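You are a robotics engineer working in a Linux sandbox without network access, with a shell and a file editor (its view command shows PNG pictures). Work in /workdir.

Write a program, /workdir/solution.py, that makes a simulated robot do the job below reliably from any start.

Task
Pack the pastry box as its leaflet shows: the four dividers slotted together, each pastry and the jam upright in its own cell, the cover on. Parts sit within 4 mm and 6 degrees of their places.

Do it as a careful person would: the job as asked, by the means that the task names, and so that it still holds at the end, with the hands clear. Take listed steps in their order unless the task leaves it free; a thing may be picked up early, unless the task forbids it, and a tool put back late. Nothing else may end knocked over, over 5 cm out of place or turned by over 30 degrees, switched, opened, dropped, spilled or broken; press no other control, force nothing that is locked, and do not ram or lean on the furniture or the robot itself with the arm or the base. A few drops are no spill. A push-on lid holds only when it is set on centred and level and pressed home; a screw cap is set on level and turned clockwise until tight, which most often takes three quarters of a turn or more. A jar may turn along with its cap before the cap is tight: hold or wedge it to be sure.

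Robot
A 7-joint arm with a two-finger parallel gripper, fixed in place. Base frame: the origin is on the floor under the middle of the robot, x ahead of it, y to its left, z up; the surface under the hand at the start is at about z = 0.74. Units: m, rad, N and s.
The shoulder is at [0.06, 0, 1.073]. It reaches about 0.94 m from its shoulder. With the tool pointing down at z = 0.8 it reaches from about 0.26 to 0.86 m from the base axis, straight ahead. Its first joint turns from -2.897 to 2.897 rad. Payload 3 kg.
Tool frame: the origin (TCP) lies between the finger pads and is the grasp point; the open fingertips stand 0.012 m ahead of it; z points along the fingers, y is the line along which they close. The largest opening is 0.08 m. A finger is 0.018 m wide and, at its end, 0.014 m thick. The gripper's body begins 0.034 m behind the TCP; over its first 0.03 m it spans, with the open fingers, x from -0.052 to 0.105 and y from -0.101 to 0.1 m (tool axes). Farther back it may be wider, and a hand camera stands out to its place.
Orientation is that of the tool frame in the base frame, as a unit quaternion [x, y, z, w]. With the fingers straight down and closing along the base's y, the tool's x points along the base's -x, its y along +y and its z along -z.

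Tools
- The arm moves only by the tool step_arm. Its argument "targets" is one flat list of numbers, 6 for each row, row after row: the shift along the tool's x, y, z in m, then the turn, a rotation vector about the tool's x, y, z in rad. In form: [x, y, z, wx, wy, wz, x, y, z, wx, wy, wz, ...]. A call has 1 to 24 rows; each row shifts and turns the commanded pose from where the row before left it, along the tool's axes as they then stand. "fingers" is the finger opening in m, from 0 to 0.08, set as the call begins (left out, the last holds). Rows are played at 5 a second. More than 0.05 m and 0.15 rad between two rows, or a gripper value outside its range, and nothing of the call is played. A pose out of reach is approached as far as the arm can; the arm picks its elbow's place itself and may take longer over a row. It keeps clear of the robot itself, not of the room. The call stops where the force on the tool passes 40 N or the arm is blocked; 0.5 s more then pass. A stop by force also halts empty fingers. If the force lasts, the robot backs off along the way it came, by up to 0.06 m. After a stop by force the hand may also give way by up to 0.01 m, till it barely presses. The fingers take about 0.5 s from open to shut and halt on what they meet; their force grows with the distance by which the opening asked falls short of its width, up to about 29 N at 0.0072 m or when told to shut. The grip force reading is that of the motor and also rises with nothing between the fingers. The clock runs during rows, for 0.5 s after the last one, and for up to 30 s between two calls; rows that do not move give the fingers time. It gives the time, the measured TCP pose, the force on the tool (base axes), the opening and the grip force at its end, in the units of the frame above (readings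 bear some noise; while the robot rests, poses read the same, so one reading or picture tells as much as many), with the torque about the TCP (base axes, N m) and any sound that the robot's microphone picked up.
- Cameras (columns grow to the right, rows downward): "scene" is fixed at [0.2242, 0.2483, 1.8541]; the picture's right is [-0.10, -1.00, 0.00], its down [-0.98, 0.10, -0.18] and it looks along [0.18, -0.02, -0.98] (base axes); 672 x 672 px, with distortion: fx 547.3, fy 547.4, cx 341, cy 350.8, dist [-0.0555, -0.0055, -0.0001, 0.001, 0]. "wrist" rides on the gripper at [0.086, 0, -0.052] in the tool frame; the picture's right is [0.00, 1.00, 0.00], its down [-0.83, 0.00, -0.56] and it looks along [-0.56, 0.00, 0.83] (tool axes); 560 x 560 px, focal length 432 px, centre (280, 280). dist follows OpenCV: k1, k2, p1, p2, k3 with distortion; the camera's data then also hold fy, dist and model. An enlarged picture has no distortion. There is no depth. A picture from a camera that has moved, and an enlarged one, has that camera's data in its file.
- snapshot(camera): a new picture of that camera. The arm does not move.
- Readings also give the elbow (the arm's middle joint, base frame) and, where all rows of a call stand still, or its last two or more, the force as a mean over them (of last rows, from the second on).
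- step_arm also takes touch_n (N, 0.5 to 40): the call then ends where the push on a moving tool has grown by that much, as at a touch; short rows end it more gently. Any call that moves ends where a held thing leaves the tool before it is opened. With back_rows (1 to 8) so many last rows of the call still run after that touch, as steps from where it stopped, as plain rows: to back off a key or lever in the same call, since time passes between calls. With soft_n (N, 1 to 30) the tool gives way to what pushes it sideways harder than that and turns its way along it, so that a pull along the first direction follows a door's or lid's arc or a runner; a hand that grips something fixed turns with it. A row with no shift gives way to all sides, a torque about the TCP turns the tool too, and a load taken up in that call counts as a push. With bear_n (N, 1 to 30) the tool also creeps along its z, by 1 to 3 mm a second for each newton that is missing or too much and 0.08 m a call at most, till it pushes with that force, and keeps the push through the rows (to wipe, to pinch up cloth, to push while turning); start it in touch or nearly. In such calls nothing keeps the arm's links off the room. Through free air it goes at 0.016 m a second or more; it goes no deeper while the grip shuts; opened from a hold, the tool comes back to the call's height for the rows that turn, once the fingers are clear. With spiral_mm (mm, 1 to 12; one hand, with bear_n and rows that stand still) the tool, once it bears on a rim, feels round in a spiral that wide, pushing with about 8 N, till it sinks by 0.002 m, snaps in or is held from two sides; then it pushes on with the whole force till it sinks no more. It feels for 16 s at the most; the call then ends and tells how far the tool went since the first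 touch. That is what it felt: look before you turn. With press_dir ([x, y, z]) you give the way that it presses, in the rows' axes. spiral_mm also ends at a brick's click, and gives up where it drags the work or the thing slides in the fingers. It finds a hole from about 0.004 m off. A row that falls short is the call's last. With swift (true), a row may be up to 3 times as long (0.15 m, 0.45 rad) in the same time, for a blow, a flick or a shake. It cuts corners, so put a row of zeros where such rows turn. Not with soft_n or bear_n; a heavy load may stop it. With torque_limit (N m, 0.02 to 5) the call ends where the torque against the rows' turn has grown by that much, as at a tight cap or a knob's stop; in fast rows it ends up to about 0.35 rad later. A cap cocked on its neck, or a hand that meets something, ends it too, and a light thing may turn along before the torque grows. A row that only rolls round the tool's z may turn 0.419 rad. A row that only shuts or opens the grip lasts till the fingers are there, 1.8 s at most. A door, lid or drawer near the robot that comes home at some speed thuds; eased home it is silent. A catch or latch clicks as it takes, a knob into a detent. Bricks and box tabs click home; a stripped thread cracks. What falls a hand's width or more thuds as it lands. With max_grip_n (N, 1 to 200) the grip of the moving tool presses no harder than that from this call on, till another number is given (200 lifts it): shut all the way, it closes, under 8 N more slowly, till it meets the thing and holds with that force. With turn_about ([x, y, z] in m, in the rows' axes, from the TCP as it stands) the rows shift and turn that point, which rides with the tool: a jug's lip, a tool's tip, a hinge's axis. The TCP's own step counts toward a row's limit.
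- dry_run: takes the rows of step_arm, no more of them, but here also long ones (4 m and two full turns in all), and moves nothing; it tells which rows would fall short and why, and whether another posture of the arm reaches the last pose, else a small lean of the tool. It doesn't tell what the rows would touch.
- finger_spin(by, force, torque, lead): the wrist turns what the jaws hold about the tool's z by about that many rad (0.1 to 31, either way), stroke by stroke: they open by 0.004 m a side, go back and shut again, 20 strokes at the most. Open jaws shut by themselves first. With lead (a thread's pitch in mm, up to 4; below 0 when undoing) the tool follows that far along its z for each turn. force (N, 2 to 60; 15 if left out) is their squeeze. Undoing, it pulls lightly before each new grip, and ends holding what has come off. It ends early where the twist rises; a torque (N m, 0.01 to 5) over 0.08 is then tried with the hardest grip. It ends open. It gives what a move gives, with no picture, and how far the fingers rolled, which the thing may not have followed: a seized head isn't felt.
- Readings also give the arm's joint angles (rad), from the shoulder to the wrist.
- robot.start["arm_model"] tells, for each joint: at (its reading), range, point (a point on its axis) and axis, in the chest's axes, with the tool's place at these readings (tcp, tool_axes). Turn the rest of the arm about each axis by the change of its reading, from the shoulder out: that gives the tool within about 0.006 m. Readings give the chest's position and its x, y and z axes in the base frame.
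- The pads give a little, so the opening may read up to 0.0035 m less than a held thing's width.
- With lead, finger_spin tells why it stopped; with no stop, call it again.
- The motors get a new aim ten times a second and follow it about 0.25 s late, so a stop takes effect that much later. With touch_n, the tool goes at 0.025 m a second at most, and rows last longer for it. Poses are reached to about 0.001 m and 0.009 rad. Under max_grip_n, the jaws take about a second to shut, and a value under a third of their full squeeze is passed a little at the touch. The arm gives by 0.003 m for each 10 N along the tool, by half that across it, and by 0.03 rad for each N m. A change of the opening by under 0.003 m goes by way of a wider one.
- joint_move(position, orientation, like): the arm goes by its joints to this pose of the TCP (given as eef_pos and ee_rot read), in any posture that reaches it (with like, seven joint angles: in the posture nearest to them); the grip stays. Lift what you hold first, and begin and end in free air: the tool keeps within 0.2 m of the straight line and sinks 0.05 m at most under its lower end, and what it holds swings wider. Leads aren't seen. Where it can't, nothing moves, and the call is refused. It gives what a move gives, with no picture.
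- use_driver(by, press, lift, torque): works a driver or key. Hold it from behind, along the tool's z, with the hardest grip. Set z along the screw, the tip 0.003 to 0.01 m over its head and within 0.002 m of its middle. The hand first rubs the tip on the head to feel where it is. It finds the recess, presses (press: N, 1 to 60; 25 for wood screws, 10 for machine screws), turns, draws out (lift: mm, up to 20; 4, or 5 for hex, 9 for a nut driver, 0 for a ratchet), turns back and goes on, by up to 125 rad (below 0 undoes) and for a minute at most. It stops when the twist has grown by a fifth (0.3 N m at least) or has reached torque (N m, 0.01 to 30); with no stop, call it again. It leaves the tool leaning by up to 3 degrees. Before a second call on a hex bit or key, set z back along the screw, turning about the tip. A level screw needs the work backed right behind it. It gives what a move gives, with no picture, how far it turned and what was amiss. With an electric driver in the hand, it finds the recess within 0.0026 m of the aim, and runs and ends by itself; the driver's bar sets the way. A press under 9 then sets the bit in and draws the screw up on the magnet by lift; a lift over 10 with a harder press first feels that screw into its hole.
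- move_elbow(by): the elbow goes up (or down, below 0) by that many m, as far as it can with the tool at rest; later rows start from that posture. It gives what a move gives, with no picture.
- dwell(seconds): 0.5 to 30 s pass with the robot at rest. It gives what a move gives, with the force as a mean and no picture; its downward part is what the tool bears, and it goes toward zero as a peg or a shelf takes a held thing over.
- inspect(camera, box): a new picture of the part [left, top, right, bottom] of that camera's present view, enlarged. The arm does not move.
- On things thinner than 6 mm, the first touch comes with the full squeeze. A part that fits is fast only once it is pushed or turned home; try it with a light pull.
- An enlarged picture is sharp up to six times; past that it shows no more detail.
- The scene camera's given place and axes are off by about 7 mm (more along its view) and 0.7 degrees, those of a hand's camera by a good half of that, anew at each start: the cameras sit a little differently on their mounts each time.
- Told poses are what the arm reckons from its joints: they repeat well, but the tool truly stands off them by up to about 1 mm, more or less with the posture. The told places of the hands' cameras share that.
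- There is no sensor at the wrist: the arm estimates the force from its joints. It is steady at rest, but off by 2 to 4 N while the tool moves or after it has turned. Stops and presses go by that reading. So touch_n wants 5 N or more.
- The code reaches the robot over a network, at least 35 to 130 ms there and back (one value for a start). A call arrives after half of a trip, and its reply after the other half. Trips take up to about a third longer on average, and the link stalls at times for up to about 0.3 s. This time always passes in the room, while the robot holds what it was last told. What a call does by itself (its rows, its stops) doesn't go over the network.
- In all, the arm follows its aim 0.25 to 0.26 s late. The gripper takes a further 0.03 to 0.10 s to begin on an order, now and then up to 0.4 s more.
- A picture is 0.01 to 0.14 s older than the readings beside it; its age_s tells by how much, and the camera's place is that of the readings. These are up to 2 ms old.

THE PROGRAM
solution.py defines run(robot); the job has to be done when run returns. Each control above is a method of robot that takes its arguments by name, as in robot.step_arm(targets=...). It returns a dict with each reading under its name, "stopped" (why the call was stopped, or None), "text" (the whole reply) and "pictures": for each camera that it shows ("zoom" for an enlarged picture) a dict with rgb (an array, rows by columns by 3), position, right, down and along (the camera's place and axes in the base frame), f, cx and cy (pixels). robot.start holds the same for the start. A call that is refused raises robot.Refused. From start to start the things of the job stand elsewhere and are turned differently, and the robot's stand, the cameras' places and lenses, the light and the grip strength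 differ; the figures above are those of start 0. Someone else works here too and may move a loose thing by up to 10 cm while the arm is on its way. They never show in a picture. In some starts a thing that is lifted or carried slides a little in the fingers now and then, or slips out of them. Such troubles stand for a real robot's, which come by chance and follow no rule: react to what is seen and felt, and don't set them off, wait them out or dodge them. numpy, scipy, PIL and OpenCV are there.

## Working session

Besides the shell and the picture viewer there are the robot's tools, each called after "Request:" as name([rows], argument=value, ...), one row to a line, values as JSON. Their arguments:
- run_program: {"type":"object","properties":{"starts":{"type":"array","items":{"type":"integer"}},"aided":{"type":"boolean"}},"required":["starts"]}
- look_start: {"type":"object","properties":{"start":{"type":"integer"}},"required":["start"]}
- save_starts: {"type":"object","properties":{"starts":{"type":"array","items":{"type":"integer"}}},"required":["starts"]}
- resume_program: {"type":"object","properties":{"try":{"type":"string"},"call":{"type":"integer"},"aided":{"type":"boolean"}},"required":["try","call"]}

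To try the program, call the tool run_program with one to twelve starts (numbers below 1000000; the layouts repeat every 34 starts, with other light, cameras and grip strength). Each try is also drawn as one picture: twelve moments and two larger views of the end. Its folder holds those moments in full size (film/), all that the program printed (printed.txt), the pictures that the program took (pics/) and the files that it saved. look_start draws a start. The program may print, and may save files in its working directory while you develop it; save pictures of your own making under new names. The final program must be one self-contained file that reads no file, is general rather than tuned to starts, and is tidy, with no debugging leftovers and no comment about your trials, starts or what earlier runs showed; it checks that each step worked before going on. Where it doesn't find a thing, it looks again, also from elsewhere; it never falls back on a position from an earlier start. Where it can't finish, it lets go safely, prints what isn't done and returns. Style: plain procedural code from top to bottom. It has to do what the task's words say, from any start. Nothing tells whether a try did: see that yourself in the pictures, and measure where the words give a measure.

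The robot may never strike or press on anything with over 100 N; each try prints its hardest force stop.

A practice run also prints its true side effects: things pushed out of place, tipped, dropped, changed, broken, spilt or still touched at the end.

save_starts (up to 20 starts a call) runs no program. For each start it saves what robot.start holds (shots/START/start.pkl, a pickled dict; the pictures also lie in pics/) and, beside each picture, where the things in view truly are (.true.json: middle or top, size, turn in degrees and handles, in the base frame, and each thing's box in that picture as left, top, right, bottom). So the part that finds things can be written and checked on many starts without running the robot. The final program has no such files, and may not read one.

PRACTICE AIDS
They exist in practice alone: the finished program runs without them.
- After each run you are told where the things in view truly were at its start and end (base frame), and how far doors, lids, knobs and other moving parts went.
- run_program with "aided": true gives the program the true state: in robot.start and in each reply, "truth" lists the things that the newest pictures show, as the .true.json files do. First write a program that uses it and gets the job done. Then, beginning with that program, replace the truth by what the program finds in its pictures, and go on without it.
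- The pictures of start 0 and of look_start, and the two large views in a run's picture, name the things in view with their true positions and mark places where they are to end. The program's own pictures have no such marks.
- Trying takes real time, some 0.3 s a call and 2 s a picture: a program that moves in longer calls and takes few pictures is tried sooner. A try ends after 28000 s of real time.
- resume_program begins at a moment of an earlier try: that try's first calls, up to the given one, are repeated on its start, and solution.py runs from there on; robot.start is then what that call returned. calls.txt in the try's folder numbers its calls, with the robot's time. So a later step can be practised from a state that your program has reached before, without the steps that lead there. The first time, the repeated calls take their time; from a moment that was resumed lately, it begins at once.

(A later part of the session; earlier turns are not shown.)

View /workdir/view/a.png

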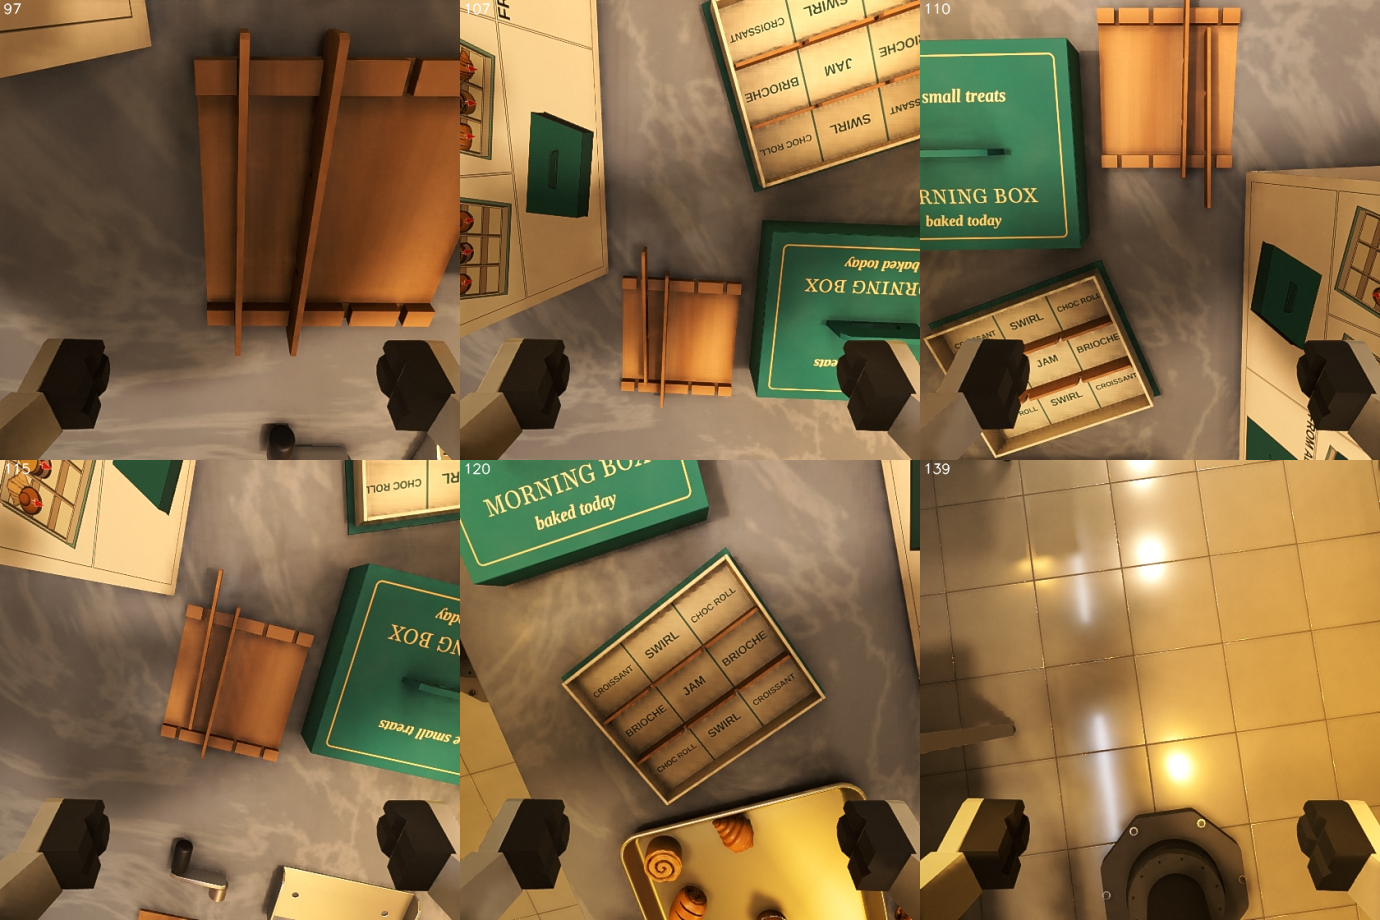

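```bash
cd /workdir && N=60 W=150 python dev/sum.py 025_start54 025_start35 | grep -v -E "WAYOUT|found (box|cover)@.* (17|19|15) " | cut -c1-150
```

```text
   155 SABOTAGE tilt croissant
   156 TRUE mini croissant now [0.653, 0.13, 0.756] -140.0 108 nearest old 72 mm
   156 lose crois@[625 85 805] m0.71 s0.84 err[-37 -32 53] -91deg tilt108
   173 found crois@[666 125 762] m0.62 s1.00 err[1 1 0] -4deg tilt113 TUMBLED114
   208 STOP stopped in row 5: the held thing left the tool; the commanded pose is [0.6776 -0.0056 0.8250] [0.3 0.5 0.5] 0.022
   209 lose swirl@[678 -6 795] m0.74 s0.40 err[5 14 55]
   253 TRUE mini chocolate roll now [0.362, 0.226, 0.755] 62.0 0 nearest old 93 mm
   256 lose choco@[285 276 740] m0.10 s1.00 err[-77 50 1] 1deg
   256 = grasp False gap 80.0 (5s)
   329 SABOTAGE drop jam
   330 TRUE mini jam pot now [0.446, 0.334, 0.817] 150.0 0 nearest old 30 mm
   331 TRUE mini jam pot now [0.446, 0.334, 0.784] 150.0 0 nearest old 33 mm
   332 lose jam@[421 351 796] m0.75 s0.53 err[-25 17 33]
   386 SABOTAGE drop brioche
   387 TRUE mini brioche now [0.494, 0.36, 0.814] 21.0 0 nearest old 30 mm
   388 TRUE mini brioche now [0.493, 0.362, 0.762] 20.0 0 nearest old 52 mm
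   389 lose brioc@[475 383 795] m0.66 s0.75 err[-18 21 53]
   505 = find_missing ['brioche'] (186s)
   505 = side_step False
   620 = find_missing ['brioche'] (182s)
   620 = side_step False
   734 = find_missing ['brioche'] (181s)
   734 = side_step False
   842 found brioc@[503 360 767] m0.58 s1.00 err[-8 1 -2] TUMBLED112
   845 grasp brioc@[503 360 767] m0.58 s1.00 err[-8 1 -2] u-11 tip12 across104 lean0 spin-0.4 r0.56 cost5.3 gap53 TUMBLED112 PARK[0.582 0.134] t43
   854 = grasp False gap 53.1 (14s)
   857 grasp brioc@[502 361 767] m0.51 s0.88 err[-11 -0 -2] u-7 tip3 across107 lean12 spin-0.4 r0.56 cost5.2 gap54 TUMBLED112 PARK[0.579 0.133] t31
   868 = grasp False gap 53.9 (11s)
   871 grasp brioc@[503 365 767] m0.55 s0.91 err[-9 -1 -2] u-5 tip-2 across104 lean12 spin-0.2 r0.57 cost5.0 gap54 TUMBLED112 PARK[0.579 0.133] t32
   880 = grasp False gap 49.6 (11s)
   883 grasp brioc@[505 364 767] m0.54 s0.97 err[-9 -1 -2] u-7 tip4 across114 lean12 spin-0.7 r0.57 cost5.7 gap46 TUMBLED112 PARK[0.576 0.134] t30
   885 = grasp False gap 79.5 (5s)
   889 grasp brioc@[503 365 767] m0.54 s0.89 err[-11 0 -2] u-8 tip7 across102 lean0 spin3.0 r0.56 cost5.8 gap55 TUMBLED112 PARK[0.609 0.380] t89
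   900 = grasp False gap 45.8 (15s)
   904 grasp brioc@[509 367 767] m0.64 s1.00 err[-5 2 -2] u-11 tip-3 across128 lean12 spin-1.2 r0.57 cost5.9 gap48 TUMBLED112 PARK[0.572 0.143] t36
   915 = grasp False gap 52.8 (11s)
   918 grasp brioc@[506 365 767] m0.55 s0.97 err[-9 0 -2] u-10 tip2 across128 lean12 spin-1.2 r0.57 cost5.9 gap53 TUMBLED112 PARK[0.572 0.143] t36
   927 = grasp False gap 53.1 (12s)
   931 grasp brioc@[505 365 767] m0.55 s0.97 err[-9 2 -2] u-5 tip-2 across103 lean12 spin3.0 r0.57 cost6.3 gap54 TUMBLED112 PARK[0.613 0.392] t78
   942 = grasp False gap 54.2 (14s)
   942 TRUTH ? 'types.SimpleNamespace' object has no attribute 'last'
== 025_start54 fills 22 2 END real 1492s Stopped: the swirl did not get into its place Not in place: 
   17 found box@[263 466 740] m0.88 s0.90 err[-3 4 0] 180deg
   34 = get_bearings missing ['long divider', 'short divider', 'jam'] (141s)
   38 OUT ["out of reach, approached as far as the arm can: row 23 (row 23: the arm would meet the robot's body; short by 0.007 m and 0.087 rad)"] [2.
   39 OUT ["out of reach, approached as far as the arm can: row 1 (row 1: the arm would meet the robot's body; short by 0.01 m and 0.122 rad)"] [2.855
   40 OUT ["out of reach, approached as far as the arm can: row 1 (row 1: the arm would meet the robot's body; short by 0.0 m and 0.105 rad)"] [2.855,
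   42 OUT ["out of reach, approached as far as the arm can: row 2 (row 2: the arm would meet the robot's body; short by 0.009 m and 0.105 rad)"] [2.85
   43 OUT ["out of reach, approached as far as the arm can: row 1 (row 1: the arm would meet the robot's body; short by 0.0 m and 0.105 rad)"] [2.855,
   60 = find_missing ['long divider', 'short divider'] (34s)
   183 = grasp False gap 52.9 (7s)
   197 SABOTAGE drop croissant
   199 TRUE mini croissant now [0.401, 0.593, 0.756] 73.0 0 nearest old 63 mm
   199 TRUE mini croissant now [0.343, 0.456, 0.757] 155.0 112 nearest old 126 mm
   200 lose crois@[325 449 795] m0.73 s0.85 err[-18 -7 54] 53deg tilt112
   206 lose crois@[437 542 741] m0.11 s0.99 err[36 -51 1] -10deg
   218 found crois@[344 443 764] m0.56 s0.93 err[0 2 1] -1deg tilt112 TUMBLED112
   231 grasp crois@[345 442 764] m0.56 s0.93 err[1 1 1] -1deg tilt112 u10 tip8 across160 lean28 spin-0.8 r0.53 cost5.3 gap42 TUMBLED112 PARK[0.444 0.4
   240 TRUE pastry box now [0.277, 0.449, 0.752] -150.0 0 nearest old 17 mm
   240 TRUE long divider now [0.265, 0.472, 0.753] 30.0 0 nearest old 17 mm
   240 TRUE short divider now [0.305, 0.464, 0.808] -59.0 168 nearest old 19 mm
   240 TRUE long divider now [0.292, 0.425, 0.813] 31.0 5 nearest old 22 mm
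   240 TRUE short divider now [0.251, 0.432, 0.808] -59.0 168 nearest old 20 mm
   241 TRUE short divider now [0.321, 0.461, 0.774] -23.0 179 nearest old 31 mm
   241 TRUE long divider now [0.333, 0.422, 0.775] 68.0 6 nearest old 56 mm
   241 TRUE short divider now [0.297, 0.401, 0.769] -20.0 168 nearest old 65 mm
   241 lose crois@[444 496 813] m0.28 s0.53 err[2 -23 64] -74deg tilt127
   247 lose box@[269 463 741] m0.26 s0.65 err[-8 14 1] -2deg
   257 found crois@[440 526 764] m0.67 s1.00 err[1 1 -0] -0deg tilt127 TUMBLED128
   275 TRUE short divider now [0.314, 0.462, 0.785] -15.0 157 nearest old 13 mm
   275 TRUE long divider now [0.329, 0.425, 0.775] 75.0 17 nearest old 5 mm
   275 TRUE short divider now [0.294, 0.402, 0.775] -15.0 171 nearest old 7 mm
   276 = lower False drop 9.7 off [0.6 0.8 18.5] F [0.0 -0.2 1.9]
   277 TRUE short divider now [0.306, 0.464, 0.774] -14.0 179 nearest old 14 mm
   277 TRUE long divider now [0.324, 0.427, 0.775] 76.0 6 nearest old 5 mm
   277 TRUE short divider now [0.291, 0.402, 0.769] -14.0 168 nearest old 6 mm
   279 hold crois@[361 436 798] m0.70 s0.85 err[-0 2 0] -4deg tilt10 gap 37.0 CHANGED 4.7
   285 TRUE long divider now [0.259, 0.482, 0.744] 30.0 90 nearest old 11 mm
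   285 TRUE short divider now [0.304, 0.465, 0.767] -13.0 164 nearest old 7 mm
   285 TRUE long divider now [0.323, 0.429, 0.767] 78.0 9 nearest old 8 mm
   287 hold crois@[363 438 761] m0.70 s0.85 err[-0 1 -0] -6deg tilt17 gap 37.0 CHANGED 6.5
   287 = lower False drop 13.3 off [0.7 0.4 2.5] F [0.4 0.0 6.3] (5s)
   288 TRUE short divider now [0.303, 0.466, 0.76] -11.0 170 nearest old 7 mm
   288 put_away held
   294 lose crois@[286 642 741] m0.70 s0.85 err[1 -0 1] -5deg
   324 STOP stopped in row 5: the held thing left the tool; the commanded pose is [0.2848 0.6435 0.8216] [0.9 -1.2 0.0] 0.0202
   325 lose crois@[284 644 796] m0.73 s0.85 err[-1 -1 56] -4deg
   362 TRUE short divider now [0.302, 0.471, 0.766] -14.0 166 nearest old 6 mm
   362 TRUE long divider now [0.32, 0.434, 0.766] 77.0 9 nearest old 6 mm
   362 TRUE short divider now [0.287, 0.409, 0.767] -11.0 168 nearest old 5 mm
   363 TRUE short divider now [0.301, 0.471, 0.76] -13.0 171 nearest old 5 mm
   382 = lower False drop 4.5 off [0.0 0.2 29.7] F [-0.7 -0.3 1.2]
   385 hold swirl@[308 399 799] m0.83 s0.74 err[1 -0 -1] tilt13 gap 40.3 CHANGED 7.8
   390 = lower False drop 9.2 off [0.2 -0.6 21.8] F [0.8 0.3 -0.9]
   393 hold swirl@[310 397 800] m0.83 s0.74 err[2 -3 -3] tilt13 gap 40.3 CHANGED 10.8
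   393 put_away held
   399 lose swirl@[428 295 747] m0.83 s0.74 err[2 -2 5]
   436 TRUE pastry box now [0.279, 0.447, 0.752] -150.0 0 nearest old 3 mm
   437 = lower False drop 4.5 off [0.0 -0.1 28.9] F [-0.7 0.6 0.4]
   440 hold swirl@[308 399 800] m0.82 s0.74 err[1 -1 -0] tilt14 gap 41.2 CHANGED 8.1
   ... 83 more
```

```bash
cd /workdir && ls && wc -l src/*.py && cat dev/build.py && cat dev/hook.py
```

```text
dev
pics
runs
shots
solution.py
src
src_ctx10
src_ctx11
src_ctx6
src_ctx9
start0
view
    93 src/p1_geometry.py
   278 src/p2_models.py
   280 src/p3_vision.py
   313 src/p4_search.py
    72 src/p5_room.py
   283 src/p6_plans.py
   168 src/p7_motion.py
   176 src/p8_scene.py
   422 src/p9_job.py
  2085 total
import glob,sys
s='\n\n'.join(open(f).read().rstrip('\n')+'\n' for f in sorted(glob.glob('/workdir/src/p*.py')))
if 'debug' in sys.argv: s+=open('/workdir/dev/hook.py').read()
if 'exp' in sys.argv: s+=open('/workdir/dev/xlib.py').read()
for a in sys.argv[1:]:
    if a.endswith('.py'): s+='\n'+open(a).read()
open('/workdir/solution.py','w').write(s); compile(s,'solution.py','exec'); print(len(s.split('\n')),'lines')


# ======== debug hook (development only) ========
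import pickle, time, traceback, os
_NAMES={'pastry box':'box','box cover':'cover','pastry pan':'pan','leaflet':'leaflet','long divider':'long divider','short divider':'short divider','mini chocolate roll':'chocolate roll','mini cinnamon swirl':'swirl','mini croissant':'croissant','mini brioche':'brioche','mini jam pot':'jam'}
_D=SimpleNamespace(log=[],out=None,truth=[],job=None,t=0,n=0,depth=0,t0=time.time(),prev=[],fresh=None)
def _say(*a):
    _D.out.write('%3d %4.0f '%(_D.n,_D.t)+'  '*_D.depth+' '.join(str(x) for x in a)+'\n'); _D.out.flush()
def _r(v,k=1): return '['+' '.join('%.*f'%(k,x) for x in np.ravel(v))+']'
def _centre(t):
    h={'box':12.3,'cover':39,'pan':12.5,'chocolate roll':15.5,'swirl':15,'croissant':16,'brioche':19.5,'jam':21}.get(t.kind,0)
    return apply(t.pose,h*MM*Z) if t.kind!='leaflet' else t.pose[:3,3]+unit(t.pose[:3,1]*(1,1,0))*.0965
def _err(t):
    T=[u for u in _D.truth or [] if _NAMES.get(u['name'])==t.kind]
    if not T: return ''
    c=_centre(t); u=min(T,key=lambda u:np.linalg.norm(c-u['centre'])); per=MODELS[t.kind].period
    if t.kind in('box','cover'): per=2*np.pi
    e=(c-u['centre'])*1000
    if t.kind=='leaflet': e[2]=0
    return 'err'+_r(e,0)+(' %.0fdeg'%np.degrees(wrap(bearing(t.pose[:3,0])-np.radians(u['yaw']),per)) if per else '')+(' tilt%d'%u['tilt'] if u['tilt']%180 else '')
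def _th(t): return '%s@%s m%.2f s%.2f %s'%(t.kind[:5],_r(t.pose[:3,3]*1000,0),t.match,t.seen,_err(t))
class _Proxy:
    def __init__(s,robot):
        s._r=robot; s.start=robot.start; s.Refused=robot.Refused; _D.log.append(('start',{},s._slim(robot.start)))
    def _slim(s,r):
        r=dict(r); r['pictures']={k:dict(p,rgb=cv2.imencode('.png',p['rgb'])[1]) for k,p in r.get('pictures',{}).items()}; return r
    def __getattr__(s,name):
        def call(**k):
            r=getattr(s._r,name)(**k); _D.n+=1; _D.t=r.get('t',_D.t); _D.log.append((name,k,s._slim(r)))
            if r.get('stopped'): _say('STOP',r['stopped'][:70],_r(r.get('eef_pos',[]),4),_r(r.get('wrist_force',[])),r.get('finger_gap'))
            if 'out of reach' in r.get('text','') and name!='move_elbow': _say('OUT',[l[:150] for l in r['text'].split('\n') if 'out of reach' in l],r['joint angles'])
            snd=[l for l in r.get('text','').split('\n') if 'sound' in l or 'heard' in l or 'thud' in l]
            if snd: _say('SOUND',snd)
            if r.get('truth'):
                _D.truth=r['truth']
                for u in r['truth']:
                    if u['name'] not in _NAMES: continue
                    same=[p for p in _D.prev if p['name']==u['name']]
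                    p=min(same,key=lambda p:np.linalg.norm(np.array(p['centre'])-u['centre']),default=None)
                    d=np.linalg.norm(np.array(p['centre'])-u['centre']) if p else 9
                    if d>.0025:
                        if len(same)>=COUNTS[_NAMES[u['name']]]+(u['name']=='leaflet'):
                            h=_D.job.held if _D.job else None
                            if not(h and h.kind==_NAMES[u['name']]) and (d>.0045 and _D.fresh!=_NAMES[u['name']] or u['name']=='pastry box'): _say('TRUE',u['name'],'now',u['centre'],u['yaw'],u['tilt'],'nearest old %.0f mm'%(d*1000))
                        _D.prev.append(u)
            return r
        return call
def _wrap(name,before=None,after=None,nest=True):
    f=globals()[name]
    def g(*a,**k):
        if a and hasattr(a[0],'things'): _D.job=a[0]
        if before: _say(name,before(*a,**k))
        t=time.time(); _D.depth+=nest
        try: r=f(*a,**k)
        finally: _D.depth-=nest
        if after: _say('=',name,after(r,*a,**k),'(%.0fs)'%(time.time()-t) if time.time()-t>4 else '')
        return r
    globals()[name]=g
def _plan(p):
    g=p.grip.pose; tip=apply(g,7*MM*Z); st=posture(p.thing.pose@g)
    return '%s u%.0f tip%.0f across%.0f lean%.0f spin%.1f r%.2f cost%.1f gap%.0f %s%s'%(_th(p.thing),tip[0]/MM,tip[2]/MM-5,np.degrees(bearing(g[:3,1]))%180,np.degrees(np.linalg.norm(st[4:])),st[3],st[1],p.cost,p.take.gap/MM,'' if is_upright(p.thing) else 'TUMBLED%.0f '%np.degrees(np.arccos(p.thing.pose[2,2])),'' if p.spot is None else 'PARK'+_r(p.spot[:2,3],3)+' t%.0f'%np.degrees(np.arccos(min(1,p.spot[2,2]))))
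def _admit(job,guesses,least,f=admit):
    old=list(job.things); f(job,guesses,least)
    for t in job.things:
        if not any(t is o for o in old): _say('found',_th(t),'' if is_upright(t) or t.kind=='leaflet' else 'TUMBLED%.0f'%np.degrees(np.arccos(t.pose[2,2])))
admit=_admit
def _refit(job,thing,views,reach=4*MM,f=refit):
    b=thing.pose; r=f(job,thing,views,reach)
    import inspect as _i
    who=_i.stack()[1].function
    if who!='refresh' or r is False or apart(b,thing.pose)[0]>2*MM: _say('refit',who,r,_th(thing),'moved %.1f %.1f'%(apart(b,thing.pose)[0]/MM,np.degrees(apart(b,thing.pose)[1])))
    return r
refit=_refit
def _check_hold(job,view,f=check_hold):
    r=f(job,view)
    if job.held.kind in PASTRIES: _say('hold',_th(job.held),'gap %.1f'%(job.reading['finger_gap']/MM),'CHANGED %.1f'%(r/MM) if r else '')
    return r
check_hold=_check_hold
def _route(job,goal,f=route):
    p=f(job,goal); room=min(room_on_way(job,t) for t in p)
    if room<0.004: _say('TIGHT route %.1f'%(room/MM))
    return p
route=_route
_wrap('calibrate',None,lambda r,job,box,views:'%d of %d table %.4f mount %s %s'%(r,len(views),job.table,_r((job.mount[:3,3]-MOUNT[:3,3])/MM),_th(box)))
_wrap('get_bearings',None,lambda r,job:'missing %s'%[k for k in COUNTS if missing(job,k)])
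_wrap('fill',lambda job,p:'%d %s ---------- real %.0fs'%([q is p for q in job.places].index(True),p.kind,time.time()-_D.t0))
_wrap('find_missing',lambda job,k:'%s lost %s'%(k,[t.kind for t in job.lost]),lambda r,job,k:[k for k in COUNTS if missing(job,k)])
_wrap('nudge',lambda job,g:'')
_wrap('grasp',lambda job,p,v:_plan(p),lambda r,job,p,v:'%s gap %.1f'%(r,job.reading['finger_gap']/MM))
for _n in ('lower','ease_in'): _wrap(_n,None,lambda r,job,lay:'%s drop %.1f off %s F %s'%(r,lay.drop/MM,_r((measured(job)[:3,3]-lay.tool[:3,3])/MM),_r(job.reading['wrist_force'])),False)
def _mis(job,t):
    for p in job.places:
        if occupant(job,p) is t:
            l=inverse(goal_of(job,p))@t.pose
            return 'misfit %.2f off %s %.1f'%(misfit(job,p),_r(l[:3,3]/MM),np.degrees(wrap(bearing(l[:3,0]),MODELS[t.kind].period or 1e-9)))
    return 'aside'
def way_out(job,f=way_out):
    r=f(job)
    if np.hypot(*r[:2])>MM: _say('WAYOUT',_r(r/MM))
    return r
_wrap('stand_up',None,lambda r,job,s:'%s gap %.1f %s'%(bool(job.held),job.reading['finger_gap']/MM,_th(job.held) if job.held else ''))
def line_up(job,tool,f=line_up):
    a=measured(job)[:2,3]-tool[:2,3]; n=_D.n; f(job,tool); _say('line_up',_D.n-n,_r(a/MM),_r((measured(job)[:2,3]-tool[:2,3])/MM))
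def check_dividers(job,views,f=check_dividers):
    T=[t for t in contents(job) if t.kind in DIVIDERS]; f(job,views); _say('dividers',' '.join('%.2f/%.2f'%(t.match,t.seen) for t in T))
_wrap('set_down_here',lambda job:'')
_wrap('look_over_box',None,lambda r,job:' '.join('%.2f'%misfit(job,p) for p in job.places[:-1]))
_wrap('check_laid',None,lambda r,job,t:'%s %s'%(_th(t),_mis(job,t)))
_f=let_go
def let_go(job,gap):
    _D.fresh=job.held.kind; return _f(job,gap)
_f2=fill
def fill(job,i):
    _D.fresh=None; return _f2(job,i)
_wrap('lose',lambda job,t:_th(t))
_wrap('put_away',lambda job:'held')
_wrap('side_step',None,lambda r,*a:bool(r))
def _verdict(T):
    B=[u for u in T if u['name']=='pastry box']
    if not B: B=[u for u in _D.prev if u['name']=='pastry box'][-1:]
    b=pose(np.r_[B[0]['centre'][:2],.74],turn(np.radians(B[0]['yaw'])*Z)); out=[]
    for p in places_in_box():
        g=b@p.pose; C=[u for u in (_D.last if p.kind!='cover' else T) if _NAMES.get(u['name'])==p.kind]
        g=(_D.lastbox if p.kind!='cover' else b)@p.pose
        if not C: out.append('%s?'%p.kind[:3]); continue
        u=min(C,key=lambda u:np.linalg.norm(u['centre'][:2]-g[:2,3])); per=MODELS[p.kind].period
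        d=np.linalg.norm(u['centre'][:2]-g[:2,3])/MM; a=abs(np.degrees(wrap(np.radians(u['yaw'])-bearing(g[:3,0]),per))) if per else 0; tl=min(u['tilt'],180-u['tilt']) if p.kind in DIVIDERS else u['tilt']
        if d>2.6 or a>3.5 or tl>3: out.append('%s %.1fmm %.0fdeg t%d'%(p.kind[:3],d,a,tl))
    return out
def look_over_box(job,f=look_over_box):
    f(job); _D.last=_D.truth; B=[u for u in _D.truth if u['name']=='pastry box']
    if B: _D.lastbox=pose(np.r_[B[0]['centre'][:2],.74],turn(np.radians(B[0]['yaw'])*Z))
_run=run
def run(robot):
    _D.out=open('debug.txt','w')
    try: _run(_Proxy(robot))
    except Exception: _say(traceback.format_exc()); print(traceback.format_exc()[-600:])
    finally:
        try: _say('TRUTH',_verdict(_D.truth))
        except Exception as e: _say('TRUTH ?',e)
        _say('END real %.0fs'%(time.time()-_D.t0))
        if type(robot).__name__!='Fake': pickle.dump(_D.log,open('calls.pkl','wb'))
```

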